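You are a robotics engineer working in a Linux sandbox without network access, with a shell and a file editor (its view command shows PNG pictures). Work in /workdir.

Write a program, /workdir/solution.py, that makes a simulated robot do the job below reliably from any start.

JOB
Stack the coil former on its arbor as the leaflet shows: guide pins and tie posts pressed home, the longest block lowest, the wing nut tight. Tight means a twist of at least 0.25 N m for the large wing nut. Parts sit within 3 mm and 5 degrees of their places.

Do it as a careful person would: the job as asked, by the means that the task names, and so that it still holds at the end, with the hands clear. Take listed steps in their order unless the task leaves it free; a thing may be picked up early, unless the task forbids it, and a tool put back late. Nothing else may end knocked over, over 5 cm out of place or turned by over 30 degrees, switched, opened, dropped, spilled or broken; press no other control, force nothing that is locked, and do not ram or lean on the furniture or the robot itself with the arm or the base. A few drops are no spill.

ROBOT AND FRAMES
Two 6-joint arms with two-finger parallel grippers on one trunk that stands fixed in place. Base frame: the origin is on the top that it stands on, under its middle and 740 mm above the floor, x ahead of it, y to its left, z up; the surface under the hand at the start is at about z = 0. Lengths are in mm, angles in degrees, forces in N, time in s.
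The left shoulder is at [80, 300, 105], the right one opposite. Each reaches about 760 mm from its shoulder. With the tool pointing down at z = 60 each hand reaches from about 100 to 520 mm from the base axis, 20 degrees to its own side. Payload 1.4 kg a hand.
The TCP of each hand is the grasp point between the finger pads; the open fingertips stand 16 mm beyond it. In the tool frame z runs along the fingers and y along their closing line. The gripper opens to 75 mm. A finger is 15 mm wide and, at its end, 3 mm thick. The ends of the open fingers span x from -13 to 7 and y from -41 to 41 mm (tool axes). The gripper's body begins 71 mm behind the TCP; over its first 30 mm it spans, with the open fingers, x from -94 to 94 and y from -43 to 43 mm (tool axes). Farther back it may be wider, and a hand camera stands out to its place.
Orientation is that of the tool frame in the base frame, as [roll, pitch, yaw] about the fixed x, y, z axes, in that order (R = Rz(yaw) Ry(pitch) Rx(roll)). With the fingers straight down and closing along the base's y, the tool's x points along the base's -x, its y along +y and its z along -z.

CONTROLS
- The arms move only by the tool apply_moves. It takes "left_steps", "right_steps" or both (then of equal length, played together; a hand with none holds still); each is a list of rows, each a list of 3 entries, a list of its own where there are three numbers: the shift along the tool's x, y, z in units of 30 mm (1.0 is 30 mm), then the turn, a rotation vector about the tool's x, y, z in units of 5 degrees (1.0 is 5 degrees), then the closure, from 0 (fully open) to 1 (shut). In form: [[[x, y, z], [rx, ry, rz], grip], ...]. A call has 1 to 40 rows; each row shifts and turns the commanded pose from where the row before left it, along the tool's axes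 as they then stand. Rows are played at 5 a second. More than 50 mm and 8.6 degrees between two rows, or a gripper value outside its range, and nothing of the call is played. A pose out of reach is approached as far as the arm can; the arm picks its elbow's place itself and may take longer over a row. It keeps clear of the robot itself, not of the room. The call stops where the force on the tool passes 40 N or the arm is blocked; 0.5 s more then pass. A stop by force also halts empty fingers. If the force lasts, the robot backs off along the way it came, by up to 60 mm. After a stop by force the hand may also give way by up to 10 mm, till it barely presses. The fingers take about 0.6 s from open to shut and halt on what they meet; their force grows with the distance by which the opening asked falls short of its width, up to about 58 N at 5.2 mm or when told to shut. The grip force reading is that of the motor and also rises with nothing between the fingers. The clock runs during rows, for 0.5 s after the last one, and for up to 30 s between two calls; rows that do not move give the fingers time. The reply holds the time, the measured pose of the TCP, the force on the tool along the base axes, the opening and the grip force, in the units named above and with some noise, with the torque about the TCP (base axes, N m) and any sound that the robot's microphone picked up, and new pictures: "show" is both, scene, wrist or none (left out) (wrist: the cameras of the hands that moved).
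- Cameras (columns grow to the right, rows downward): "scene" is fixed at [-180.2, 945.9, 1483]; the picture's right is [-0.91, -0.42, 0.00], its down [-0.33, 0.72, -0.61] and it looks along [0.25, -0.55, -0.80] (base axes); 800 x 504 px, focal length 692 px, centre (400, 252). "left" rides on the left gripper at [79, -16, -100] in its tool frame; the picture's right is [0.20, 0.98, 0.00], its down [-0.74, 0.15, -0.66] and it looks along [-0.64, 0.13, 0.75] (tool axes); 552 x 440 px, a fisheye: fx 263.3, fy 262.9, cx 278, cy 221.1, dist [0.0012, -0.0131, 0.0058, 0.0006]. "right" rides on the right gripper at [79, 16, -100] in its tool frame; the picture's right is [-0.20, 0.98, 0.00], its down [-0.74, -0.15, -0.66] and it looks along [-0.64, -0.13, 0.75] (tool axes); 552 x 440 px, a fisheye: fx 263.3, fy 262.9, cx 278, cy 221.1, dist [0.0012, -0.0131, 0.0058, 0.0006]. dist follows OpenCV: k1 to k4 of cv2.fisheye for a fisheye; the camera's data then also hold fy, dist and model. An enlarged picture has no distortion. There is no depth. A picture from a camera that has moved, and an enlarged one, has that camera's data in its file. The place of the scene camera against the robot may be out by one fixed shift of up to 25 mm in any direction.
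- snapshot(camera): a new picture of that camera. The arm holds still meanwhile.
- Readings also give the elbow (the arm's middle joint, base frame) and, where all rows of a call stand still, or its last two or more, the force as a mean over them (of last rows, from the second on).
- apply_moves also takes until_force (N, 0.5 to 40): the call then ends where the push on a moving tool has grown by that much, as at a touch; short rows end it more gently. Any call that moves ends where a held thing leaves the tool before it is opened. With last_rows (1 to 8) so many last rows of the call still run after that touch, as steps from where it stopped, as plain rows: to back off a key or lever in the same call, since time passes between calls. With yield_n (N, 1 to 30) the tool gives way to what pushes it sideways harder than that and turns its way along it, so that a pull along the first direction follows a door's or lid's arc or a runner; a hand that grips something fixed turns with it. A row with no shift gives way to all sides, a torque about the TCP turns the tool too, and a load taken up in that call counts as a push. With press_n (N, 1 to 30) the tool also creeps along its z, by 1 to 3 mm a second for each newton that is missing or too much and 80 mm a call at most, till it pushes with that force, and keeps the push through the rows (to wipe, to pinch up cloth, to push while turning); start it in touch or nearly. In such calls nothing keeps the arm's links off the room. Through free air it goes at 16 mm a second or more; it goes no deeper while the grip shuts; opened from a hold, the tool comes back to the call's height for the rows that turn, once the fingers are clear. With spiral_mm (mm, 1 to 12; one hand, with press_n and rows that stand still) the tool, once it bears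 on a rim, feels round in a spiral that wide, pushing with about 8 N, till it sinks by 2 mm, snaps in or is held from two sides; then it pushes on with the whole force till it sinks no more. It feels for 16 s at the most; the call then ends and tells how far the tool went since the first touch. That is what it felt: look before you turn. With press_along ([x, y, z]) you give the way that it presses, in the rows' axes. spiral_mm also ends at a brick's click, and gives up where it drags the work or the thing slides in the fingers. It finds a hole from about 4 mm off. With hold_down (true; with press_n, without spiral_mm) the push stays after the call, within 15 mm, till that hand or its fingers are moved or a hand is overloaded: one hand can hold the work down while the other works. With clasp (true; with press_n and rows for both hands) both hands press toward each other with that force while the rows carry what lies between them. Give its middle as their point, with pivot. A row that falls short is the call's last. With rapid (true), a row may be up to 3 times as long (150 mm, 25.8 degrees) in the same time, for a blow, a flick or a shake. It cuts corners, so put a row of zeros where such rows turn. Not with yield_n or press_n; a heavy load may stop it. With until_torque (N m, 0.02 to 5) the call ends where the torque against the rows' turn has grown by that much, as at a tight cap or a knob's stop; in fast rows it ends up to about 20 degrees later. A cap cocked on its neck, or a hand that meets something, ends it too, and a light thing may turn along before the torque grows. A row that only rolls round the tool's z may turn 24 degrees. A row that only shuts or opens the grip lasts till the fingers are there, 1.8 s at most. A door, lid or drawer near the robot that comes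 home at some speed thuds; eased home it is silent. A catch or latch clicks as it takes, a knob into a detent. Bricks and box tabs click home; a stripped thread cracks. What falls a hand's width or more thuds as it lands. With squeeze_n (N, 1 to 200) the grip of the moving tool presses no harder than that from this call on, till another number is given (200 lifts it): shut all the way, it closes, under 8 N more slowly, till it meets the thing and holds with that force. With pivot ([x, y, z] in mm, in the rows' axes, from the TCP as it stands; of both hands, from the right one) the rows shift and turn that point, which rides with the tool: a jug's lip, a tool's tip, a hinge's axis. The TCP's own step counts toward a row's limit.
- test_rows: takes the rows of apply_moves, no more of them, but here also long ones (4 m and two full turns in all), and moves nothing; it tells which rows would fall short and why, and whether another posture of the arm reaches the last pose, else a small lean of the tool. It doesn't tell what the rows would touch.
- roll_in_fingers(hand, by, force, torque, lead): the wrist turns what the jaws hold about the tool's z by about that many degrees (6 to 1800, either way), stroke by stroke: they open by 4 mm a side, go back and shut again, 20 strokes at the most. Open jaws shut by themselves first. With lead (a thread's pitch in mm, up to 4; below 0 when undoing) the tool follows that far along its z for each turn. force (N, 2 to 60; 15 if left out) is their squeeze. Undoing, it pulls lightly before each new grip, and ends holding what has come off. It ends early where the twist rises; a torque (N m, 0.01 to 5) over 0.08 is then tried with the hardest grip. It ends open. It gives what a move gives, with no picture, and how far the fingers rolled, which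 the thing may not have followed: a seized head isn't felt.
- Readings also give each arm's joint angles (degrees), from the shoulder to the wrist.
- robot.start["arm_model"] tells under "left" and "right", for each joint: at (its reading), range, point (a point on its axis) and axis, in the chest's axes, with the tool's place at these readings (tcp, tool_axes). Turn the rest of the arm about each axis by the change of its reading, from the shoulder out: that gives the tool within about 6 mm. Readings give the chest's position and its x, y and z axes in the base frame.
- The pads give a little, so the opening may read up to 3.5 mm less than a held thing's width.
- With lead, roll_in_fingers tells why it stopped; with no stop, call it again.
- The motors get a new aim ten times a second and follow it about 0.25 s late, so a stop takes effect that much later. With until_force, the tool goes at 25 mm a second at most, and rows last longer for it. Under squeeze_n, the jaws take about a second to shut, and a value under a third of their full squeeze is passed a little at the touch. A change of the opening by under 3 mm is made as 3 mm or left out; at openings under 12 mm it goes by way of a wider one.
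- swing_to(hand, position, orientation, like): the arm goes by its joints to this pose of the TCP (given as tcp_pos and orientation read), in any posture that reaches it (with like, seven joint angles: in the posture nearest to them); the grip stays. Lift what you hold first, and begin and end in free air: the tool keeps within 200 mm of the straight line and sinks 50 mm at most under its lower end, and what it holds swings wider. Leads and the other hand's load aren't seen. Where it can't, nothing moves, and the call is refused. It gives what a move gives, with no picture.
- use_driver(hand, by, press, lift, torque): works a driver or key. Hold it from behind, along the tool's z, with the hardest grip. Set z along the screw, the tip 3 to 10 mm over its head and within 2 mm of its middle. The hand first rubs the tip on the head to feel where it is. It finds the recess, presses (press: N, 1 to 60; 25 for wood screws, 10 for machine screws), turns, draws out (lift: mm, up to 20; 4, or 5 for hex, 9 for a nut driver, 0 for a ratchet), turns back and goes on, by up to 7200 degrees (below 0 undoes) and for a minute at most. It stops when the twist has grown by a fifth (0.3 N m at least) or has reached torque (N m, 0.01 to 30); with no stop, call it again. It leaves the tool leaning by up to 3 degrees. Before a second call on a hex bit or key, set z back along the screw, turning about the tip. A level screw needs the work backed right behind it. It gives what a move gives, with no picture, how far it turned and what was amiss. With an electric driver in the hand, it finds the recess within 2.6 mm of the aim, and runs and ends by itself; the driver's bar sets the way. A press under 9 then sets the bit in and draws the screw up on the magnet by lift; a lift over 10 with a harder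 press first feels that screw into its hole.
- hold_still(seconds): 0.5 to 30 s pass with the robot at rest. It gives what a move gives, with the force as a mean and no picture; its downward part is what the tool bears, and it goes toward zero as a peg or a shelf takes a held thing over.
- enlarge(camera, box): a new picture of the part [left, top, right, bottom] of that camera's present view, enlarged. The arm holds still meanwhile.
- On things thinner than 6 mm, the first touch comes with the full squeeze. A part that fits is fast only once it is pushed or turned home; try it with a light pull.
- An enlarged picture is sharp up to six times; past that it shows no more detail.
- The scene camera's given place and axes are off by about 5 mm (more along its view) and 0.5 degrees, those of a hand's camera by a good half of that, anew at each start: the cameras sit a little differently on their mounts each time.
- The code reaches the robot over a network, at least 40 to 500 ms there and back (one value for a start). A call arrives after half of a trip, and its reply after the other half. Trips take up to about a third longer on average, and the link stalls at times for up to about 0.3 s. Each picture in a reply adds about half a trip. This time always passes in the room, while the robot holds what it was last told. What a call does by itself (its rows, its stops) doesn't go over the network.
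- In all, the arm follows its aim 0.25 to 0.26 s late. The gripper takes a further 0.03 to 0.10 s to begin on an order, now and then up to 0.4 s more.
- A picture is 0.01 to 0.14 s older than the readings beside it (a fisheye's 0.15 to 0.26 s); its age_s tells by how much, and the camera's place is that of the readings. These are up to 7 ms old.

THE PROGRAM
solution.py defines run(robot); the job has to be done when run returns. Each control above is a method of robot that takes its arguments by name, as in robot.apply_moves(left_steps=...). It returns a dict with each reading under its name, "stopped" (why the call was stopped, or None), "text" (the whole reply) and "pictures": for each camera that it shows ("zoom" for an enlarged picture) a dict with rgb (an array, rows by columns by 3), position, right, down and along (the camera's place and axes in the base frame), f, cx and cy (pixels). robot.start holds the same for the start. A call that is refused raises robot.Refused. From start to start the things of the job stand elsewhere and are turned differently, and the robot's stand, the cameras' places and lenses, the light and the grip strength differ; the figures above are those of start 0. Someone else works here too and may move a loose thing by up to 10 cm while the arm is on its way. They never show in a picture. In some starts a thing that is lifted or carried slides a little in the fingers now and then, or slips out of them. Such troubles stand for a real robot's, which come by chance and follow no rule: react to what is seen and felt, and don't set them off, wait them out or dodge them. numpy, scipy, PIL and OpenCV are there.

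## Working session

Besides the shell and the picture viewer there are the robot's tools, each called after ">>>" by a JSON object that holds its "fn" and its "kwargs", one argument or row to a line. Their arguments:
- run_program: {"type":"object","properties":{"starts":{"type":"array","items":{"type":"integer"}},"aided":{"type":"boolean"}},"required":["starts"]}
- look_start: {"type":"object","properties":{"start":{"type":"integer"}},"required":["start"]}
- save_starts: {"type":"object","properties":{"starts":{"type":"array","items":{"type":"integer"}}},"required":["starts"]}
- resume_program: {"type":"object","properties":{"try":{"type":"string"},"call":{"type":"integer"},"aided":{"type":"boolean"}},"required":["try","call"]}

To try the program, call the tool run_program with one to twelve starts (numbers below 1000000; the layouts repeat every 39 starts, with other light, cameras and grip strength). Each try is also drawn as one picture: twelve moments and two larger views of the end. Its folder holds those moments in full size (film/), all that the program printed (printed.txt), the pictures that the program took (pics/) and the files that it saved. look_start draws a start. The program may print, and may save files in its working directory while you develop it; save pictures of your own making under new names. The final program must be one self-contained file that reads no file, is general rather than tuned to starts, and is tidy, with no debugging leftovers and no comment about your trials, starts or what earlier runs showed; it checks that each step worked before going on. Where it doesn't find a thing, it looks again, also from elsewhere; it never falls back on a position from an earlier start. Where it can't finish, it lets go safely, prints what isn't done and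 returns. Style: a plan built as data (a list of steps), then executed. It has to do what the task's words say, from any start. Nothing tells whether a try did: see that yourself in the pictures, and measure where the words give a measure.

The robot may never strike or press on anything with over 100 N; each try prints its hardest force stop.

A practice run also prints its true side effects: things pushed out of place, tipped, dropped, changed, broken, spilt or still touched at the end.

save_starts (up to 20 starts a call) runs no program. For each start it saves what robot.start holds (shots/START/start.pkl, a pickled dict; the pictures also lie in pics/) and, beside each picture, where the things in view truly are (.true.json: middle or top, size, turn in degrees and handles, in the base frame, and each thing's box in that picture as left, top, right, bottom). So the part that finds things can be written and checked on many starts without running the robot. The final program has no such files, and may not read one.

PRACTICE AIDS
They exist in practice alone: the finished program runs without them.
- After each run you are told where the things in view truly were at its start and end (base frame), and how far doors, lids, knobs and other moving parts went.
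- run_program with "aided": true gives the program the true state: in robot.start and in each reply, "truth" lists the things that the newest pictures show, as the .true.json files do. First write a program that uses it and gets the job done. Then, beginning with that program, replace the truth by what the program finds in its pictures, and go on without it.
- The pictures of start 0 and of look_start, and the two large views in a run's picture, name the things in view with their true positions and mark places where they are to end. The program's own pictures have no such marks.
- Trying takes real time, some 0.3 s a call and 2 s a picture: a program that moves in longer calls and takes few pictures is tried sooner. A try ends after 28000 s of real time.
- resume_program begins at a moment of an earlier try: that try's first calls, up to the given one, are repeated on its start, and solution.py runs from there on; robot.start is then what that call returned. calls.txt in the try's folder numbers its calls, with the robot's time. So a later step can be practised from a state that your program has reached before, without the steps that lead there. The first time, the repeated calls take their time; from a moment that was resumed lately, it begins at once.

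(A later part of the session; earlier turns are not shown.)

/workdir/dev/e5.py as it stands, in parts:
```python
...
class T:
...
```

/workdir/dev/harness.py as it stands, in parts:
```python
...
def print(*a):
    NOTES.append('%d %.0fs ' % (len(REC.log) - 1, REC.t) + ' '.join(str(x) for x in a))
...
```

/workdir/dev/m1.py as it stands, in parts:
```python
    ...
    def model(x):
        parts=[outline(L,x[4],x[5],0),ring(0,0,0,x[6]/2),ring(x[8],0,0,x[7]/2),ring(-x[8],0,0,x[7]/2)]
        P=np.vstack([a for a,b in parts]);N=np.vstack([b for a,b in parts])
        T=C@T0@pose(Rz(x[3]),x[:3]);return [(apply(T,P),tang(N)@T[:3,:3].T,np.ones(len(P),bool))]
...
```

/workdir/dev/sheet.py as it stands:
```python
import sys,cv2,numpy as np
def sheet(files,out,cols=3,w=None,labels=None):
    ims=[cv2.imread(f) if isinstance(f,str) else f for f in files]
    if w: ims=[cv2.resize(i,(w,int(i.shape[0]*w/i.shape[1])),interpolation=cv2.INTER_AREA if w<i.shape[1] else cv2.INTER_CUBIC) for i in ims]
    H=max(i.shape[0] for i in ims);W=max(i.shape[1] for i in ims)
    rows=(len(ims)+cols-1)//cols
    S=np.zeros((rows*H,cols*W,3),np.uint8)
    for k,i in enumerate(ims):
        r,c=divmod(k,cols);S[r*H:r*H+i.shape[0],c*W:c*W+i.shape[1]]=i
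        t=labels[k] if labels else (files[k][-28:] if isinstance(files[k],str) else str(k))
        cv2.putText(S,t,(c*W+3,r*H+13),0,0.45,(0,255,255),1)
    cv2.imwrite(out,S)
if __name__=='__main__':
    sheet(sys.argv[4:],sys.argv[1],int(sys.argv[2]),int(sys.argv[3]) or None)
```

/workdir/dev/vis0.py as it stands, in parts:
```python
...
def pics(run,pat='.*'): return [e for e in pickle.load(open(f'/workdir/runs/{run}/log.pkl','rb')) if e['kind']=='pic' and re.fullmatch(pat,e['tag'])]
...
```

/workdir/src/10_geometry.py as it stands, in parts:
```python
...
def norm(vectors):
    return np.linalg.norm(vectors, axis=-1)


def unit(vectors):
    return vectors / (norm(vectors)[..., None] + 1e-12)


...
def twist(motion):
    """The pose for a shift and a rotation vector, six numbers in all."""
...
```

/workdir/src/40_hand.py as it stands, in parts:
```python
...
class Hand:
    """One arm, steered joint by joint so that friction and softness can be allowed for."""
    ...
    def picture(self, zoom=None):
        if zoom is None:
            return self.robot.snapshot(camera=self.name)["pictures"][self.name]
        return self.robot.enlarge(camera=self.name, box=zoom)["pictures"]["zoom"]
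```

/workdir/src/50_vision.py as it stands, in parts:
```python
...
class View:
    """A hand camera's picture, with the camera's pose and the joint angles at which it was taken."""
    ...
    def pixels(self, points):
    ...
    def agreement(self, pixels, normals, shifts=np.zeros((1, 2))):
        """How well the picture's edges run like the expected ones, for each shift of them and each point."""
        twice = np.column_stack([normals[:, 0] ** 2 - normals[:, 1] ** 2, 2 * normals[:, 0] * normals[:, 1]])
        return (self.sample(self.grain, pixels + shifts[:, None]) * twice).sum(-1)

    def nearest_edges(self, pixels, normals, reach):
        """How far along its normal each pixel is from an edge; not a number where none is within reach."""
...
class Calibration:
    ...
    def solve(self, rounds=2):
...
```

View /workdir/tmp/s.png

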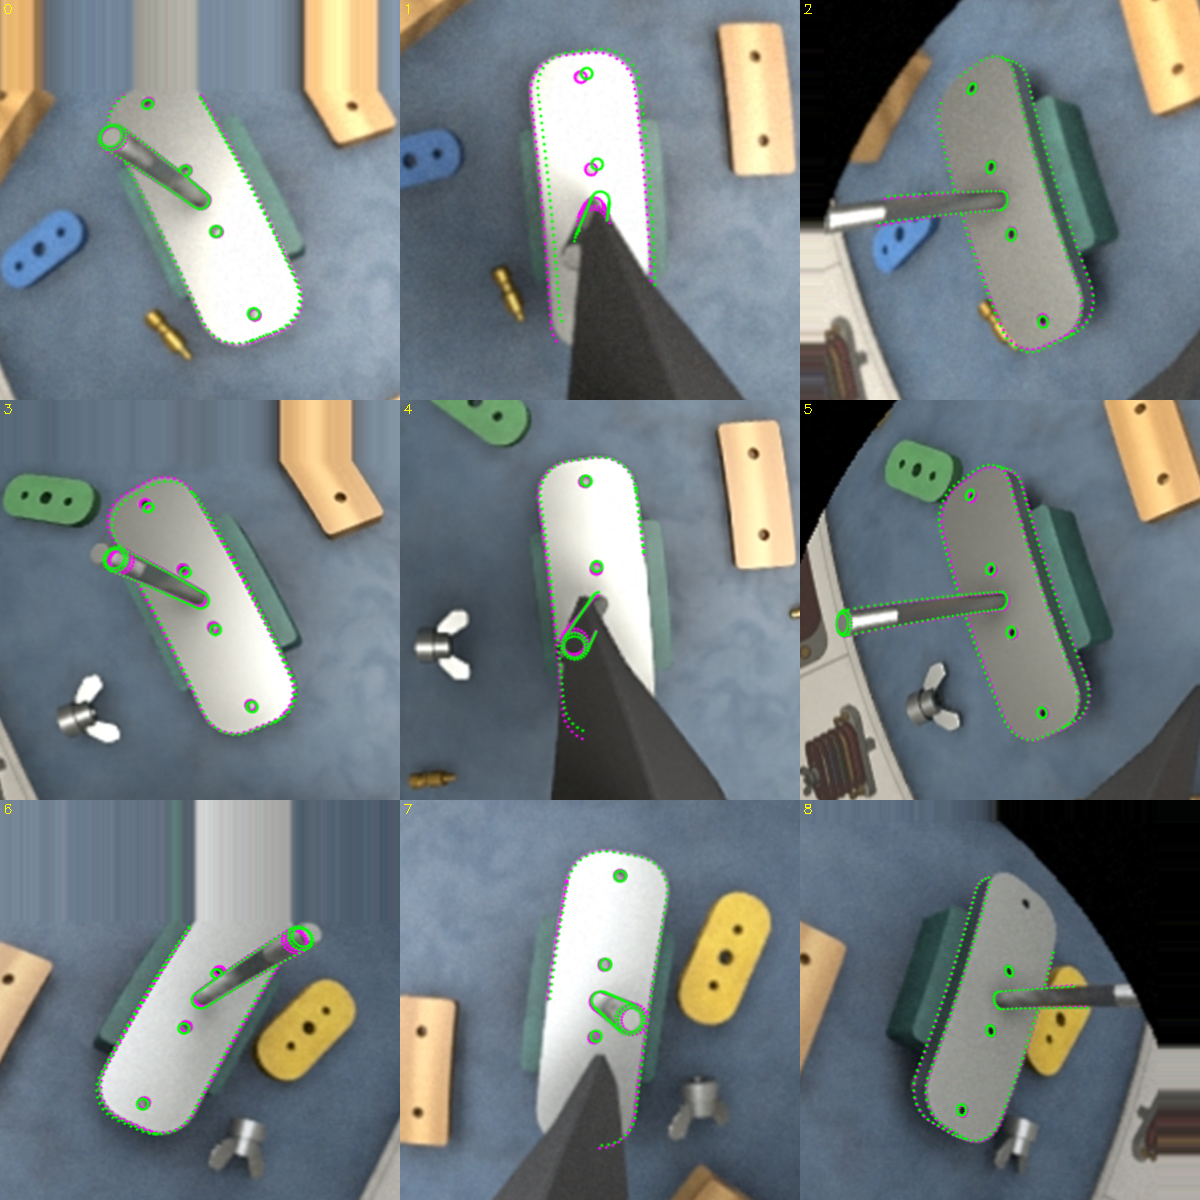

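```bash
cd /workdir && cat > dev/v4.py <<'E'
exec(open('/workdir/dev/lib.py').read())
import vis0
ims=[]
e=vis0.pics('006_start12','z8')[0];im=e['p']['rgb'][330:,:,::-1]
im=(255*(im/255.)**.55).astype(np.uint8);ims.append(cv2.resize(im,None,fx=2.4,fy=2.4,interpolation=cv2.INTER_CUBIC))
im=cv2.imread('runs/010_start126/pics/010_left.png')[150:372,70:480];ims.append(cv2.resize((255*(im/255.)**.7).astype(np.uint8),None,fx=3.2,fy=3.2,interpolation=cv2.INTER_CUBIC))
cv2.imwrite('tmp/s.png',np.vstack([i[:,:1312] for i in ims]))
E
python3 dev/v4.py
```

```text
(no output)
```

View /workdir/tmp/s.png

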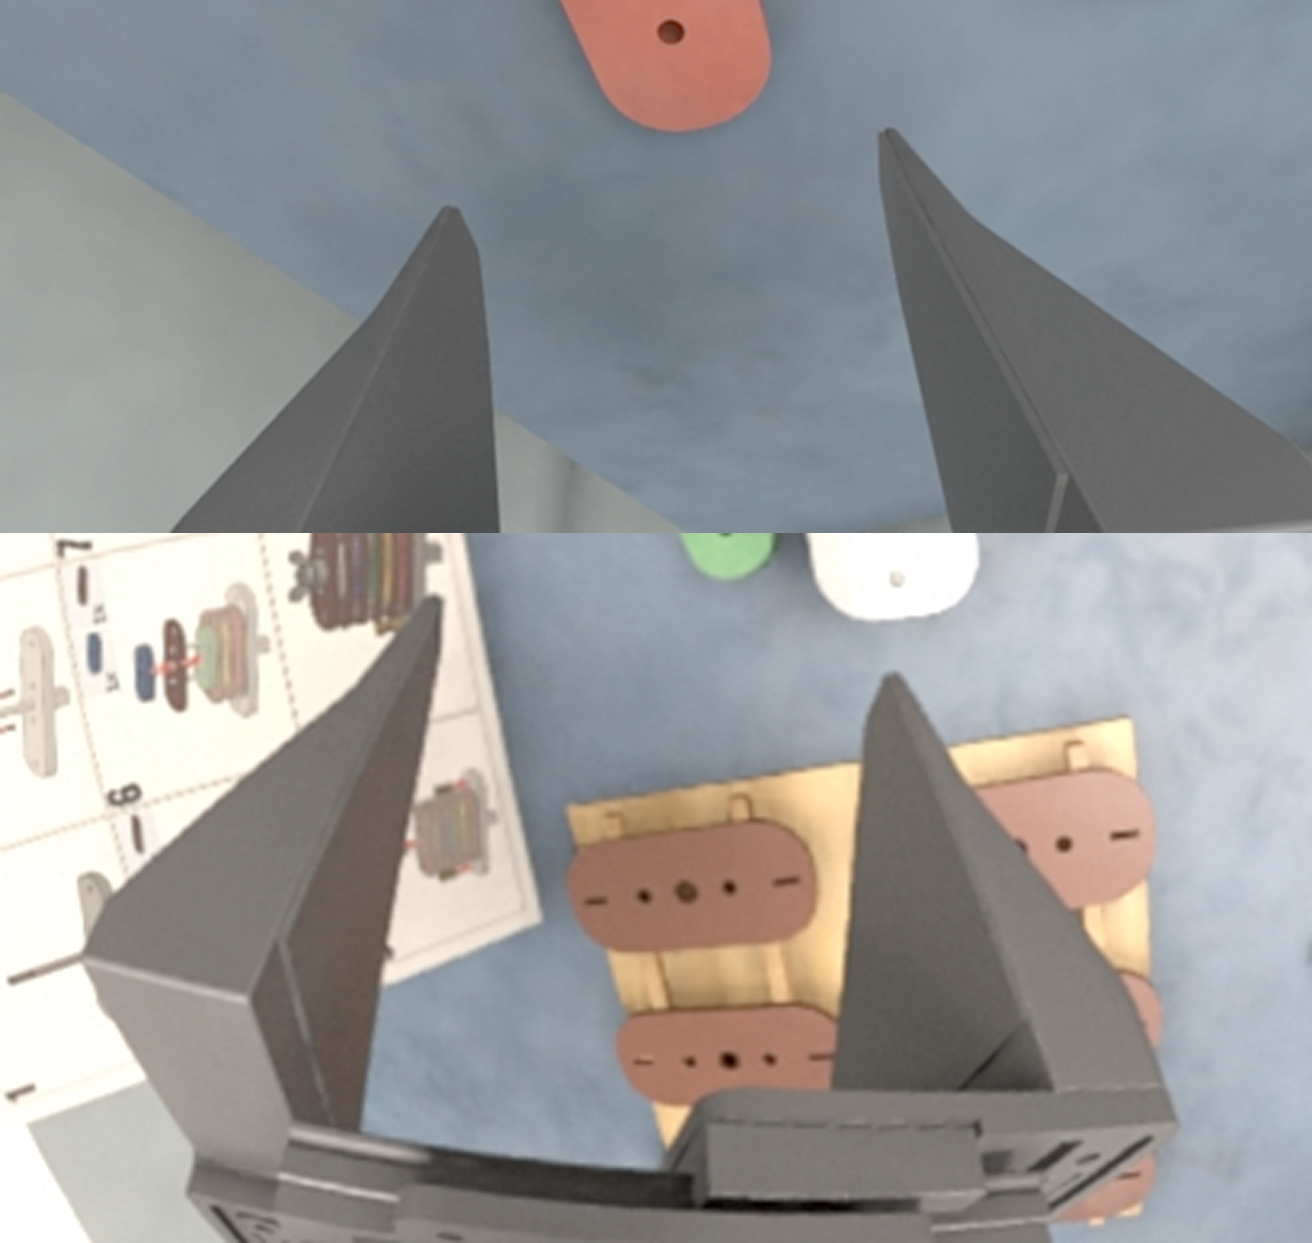

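```bash
cd /workdir && cat > dev/v5.py <<'E'
exec(open('/workdir/dev/lib.py').read())
class R: pass
V=[]
for n in range(39):
    if n==26: continue
    r=R();r.start=pickle.load(open(f'shots/{n}/start.pkl','rb'))
    for h in('left','right'):
        H=Hand(r,h);v=View(H,r.start['pictures'][h]);v.pose=H.model.mount;v.open=H.opening;V.append(v)
names='xf0 t0 xb0 zk xfk tk xf3 t3 zb xb1 xb2 xb3'.split()
m=np.array([7,2,-5, -8,7,6, 7,25, 7,-15,-32,-48.])
def lines(m,w):
    xf0,t0,xb0,zk,xfk,tk,xf3,t3,zb,xb1,xb2,xb3=m
    segs=[((xf0,t0,16),(xfk,tk,zk),10),((xfk,tk,zk),(xf3,t3,-45),14),((xf0,0,16),(xf0,t0,16),2),((xf0,0,16),(xb0,0,16),4),((xb0,0,16),(xb1,0,zb),4),((xb1,0,zb),(xb2,0,-13),6),((xb2,0,-13),(xb3,0,-33),6)]
    P=[];D=[]
    for s in(1,-1):
        for a,b,k in segs:
            a,b=(np.array([p[0],s*(w/2+p[1]),p[2]]) for p in(a,b));t=(np.arange(k)+.5)/k
            P.append(a+t[:,None]*(b-a));D.append(np.tile(unit(b-a),(k,1)))
    return np.vstack(P),np.vstack(D)
E=np.zeros((len(V),6));sp=np.array([3,3,3,.4,.4,.4])
def px(v,e,P): v.pose=v.hand.model.mount@twist(e);return v.pixels(P)
def nrm(v,e,P,D):
    u=px(v,e,P);return u,unit(px(v,e,P+.1*D)-u)[:,::-1]*[1,-1]
for i,v in enumerate(V):
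    P,D=lines(m,v.open);best=-9
    for dz in(-4,-2,0,2,4):
      for dx in (-6,-4,-2,0,2,4,6):
        e=np.array([dx,0,dz,0,0,0.]);e[:3]=[0,dx,dz]
        for dy in(-6,-4,-2,0,2,4,6):
            e[0]=dy;u,n=nrm(v,e,P,D);s=v.agreement(u,n).mean()-.003*norm(e)
            if s>best: best=s;E[i]=e
for reach in(5,4,3,3,2,2,2):
    A=np.zeros((len(m)+6*len(V),)*2);b=np.zeros(len(A));allr=[]
    for i,v in enumerate(V):
        P,D=lines(m,v.open);u,n=nrm(v,E[i],P,D);off=v.nearest_edges(u,n,reach);ok=np.isfinite(off);f=lambda mm,e:((px(v,e,lines(mm,v.open)[0])-u)*n).sum(1)
        J=np.array([f(m+.01*d,E[i]) for d in np.eye(len(m))]+[f(m,E[i]+.01*d) for d in np.eye(6)]).T[ok]/.01
        r=off[ok];w=1/np.hypot(1,r/(.2*reach));J*=w[:,None];idx=np.r_[:len(m),len(m)+6*i:len(m)+6*i+6]
        A[np.ix_(idx,idx)]+=J.T@J;b[idx]+=J.T@(w*r);allr.append(off)
    pr=np.r_[np.ones(len(m))*.3,np.tile(1/sp**2,len(V))];A+=np.diag(pr);b[len(m):]-=(E/sp**2).ravel()
    d=np.linalg.solve(A,b);m+=d[:len(m)];E+=d[len(m):].reshape(-1,6)
    print(dict(zip(names,m.round(1).tolist())),np.nanmedian(np.abs(allr)).round(2))
print(E.mean(0),E.std(0),np.nanmedian(allr,0).round(1))
ims=[]
for i in(0,1):
    v=V[i];im=cv2.resize(v.picture['rgb'][:,:,::-1],None,fx=3,fy=3,interpolation=cv2.INTER_CUBIC)
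    for u in (px(v,E[i],lines(m,v.open)[0])+.5)*3-.5: cv2.circle(im,(int(u[0]*16),int(u[1]*16)),16,(255,0,255),-1,cv2.LINE_AA,4)
    ims.append(im[450:950,300:1400])
sheet(ims,'tmp/s.png',1)
E
time python3 dev/v5.py
```

```text
{'xf0': 6.5, 't0': 2.7, 'xb0': -4.2, 'zk': -12.9, 'xfk': 8.5, 'tk': 6.3, 'xf3': 4.5, 't3': 25.7, 'zb': 4.9, 'xb1': -15.0, 'xb2': -26.9, 'xb3': -41.0} 1.41
{'xf0': 6.8, 't0': 2.7, 'xb0': -4.0, 'zk': -14.0, 'xfk': 9.0, 'tk': 6.4, 'xf3': 6.4, 't3': 23.0, 'zb': 3.8, 'xb1': -15.2, 'xb2': -26.5, 'xb3': -40.2} 0.35
{'xf0': 6.9, 't0': 2.7, 'xb0': -3.9, 'zk': -13.8, 'xfk': 8.9, 'tk': 6.5, 'xf3': 8.1, 't3': 20.8, 'zb': 3.1, 'xb1': -15.6, 'xb2': -26.4, 'xb3': -40.1} 0.2
{'xf0': 7.0, 't0': 2.7, 'xb0': -3.9, 'zk': -13.4, 'xfk': 8.8, 'tk': 6.5, 'xf3': 9.2, 't3': 19.3, 'zb': 2.7, 'xb1': -15.9, 'xb2': -26.4, 'xb3': -40.1} 0.16
{'xf0': 7.0, 't0': 2.7, 'xb0': -3.8, 'zk': -13.1, 'xfk': 8.7, 'tk': 6.6, 'xf3': 9.3, 't3': 19.3, 'zb': 2.3, 'xb1': -16.1, 'xb2': -26.3, 'xb3': -40.3} 0.13
{'xf0': 7.0, 't0': 2.7, 'xb0': -3.8, 'zk': -13.0, 'xfk': 8.6, 'tk': 6.6, 'xf3': 9.2, 't3': 19.3, 'zb': 2.2, 'xb1': -16.2, 'xb2': -26.4, 'xb3': -40.4} 0.12
{'xf0': 7.0, 't0': 2.7, 'xb0': -3.9, 'zk': -12.9, 'xfk': 8.6, 'tk': 6.7, 'xf3': 9.2, 't3': 19.3, 'zb': 2.2, 'xb1': -16.2, 'xb2': -26.4, 'xb3': -40.5} 0.11
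[-0.01 -0.43  0.6   0.05  0.04  0.04] [1.66 1.71 3.39 0.14 0.12 0.25] [-0.  -0.   0.  -0.  -0.  -0.  -0.  -0.  -0.  -0.   0.  -0.  -0.   0.   0.   0.   0.   0.   0.   0.   0.   0.   0.   0.  -0.3 -0.1 -0.  -0.1 -0.  -0.  -0.  -0.  -0.  -0.1 -0.  -0.  -0.   0.   0.
  0.1  0.1  0.1  0.2  0.   0.   0.1 -0.3 -0.2 -0.2 -0.1 -0.  -0.  -0.  -0.  -0.  -0.  -0.   0.   0.   0.   0.   0.   0.   0.   0.   0.   0.   0.   0.1  0.1  0.2 -0.1 -0.1  0.1  0.1  0.1  0.1  0.1
  0.1  0.1  0.1  0.1  0.  -0.  -0.  -0.1 -0.2 -0.3 -0.4 -0.2 -0.3 -0.3]
real	0m9.823s
user	0m9.183s
sys	0m0.468s
```

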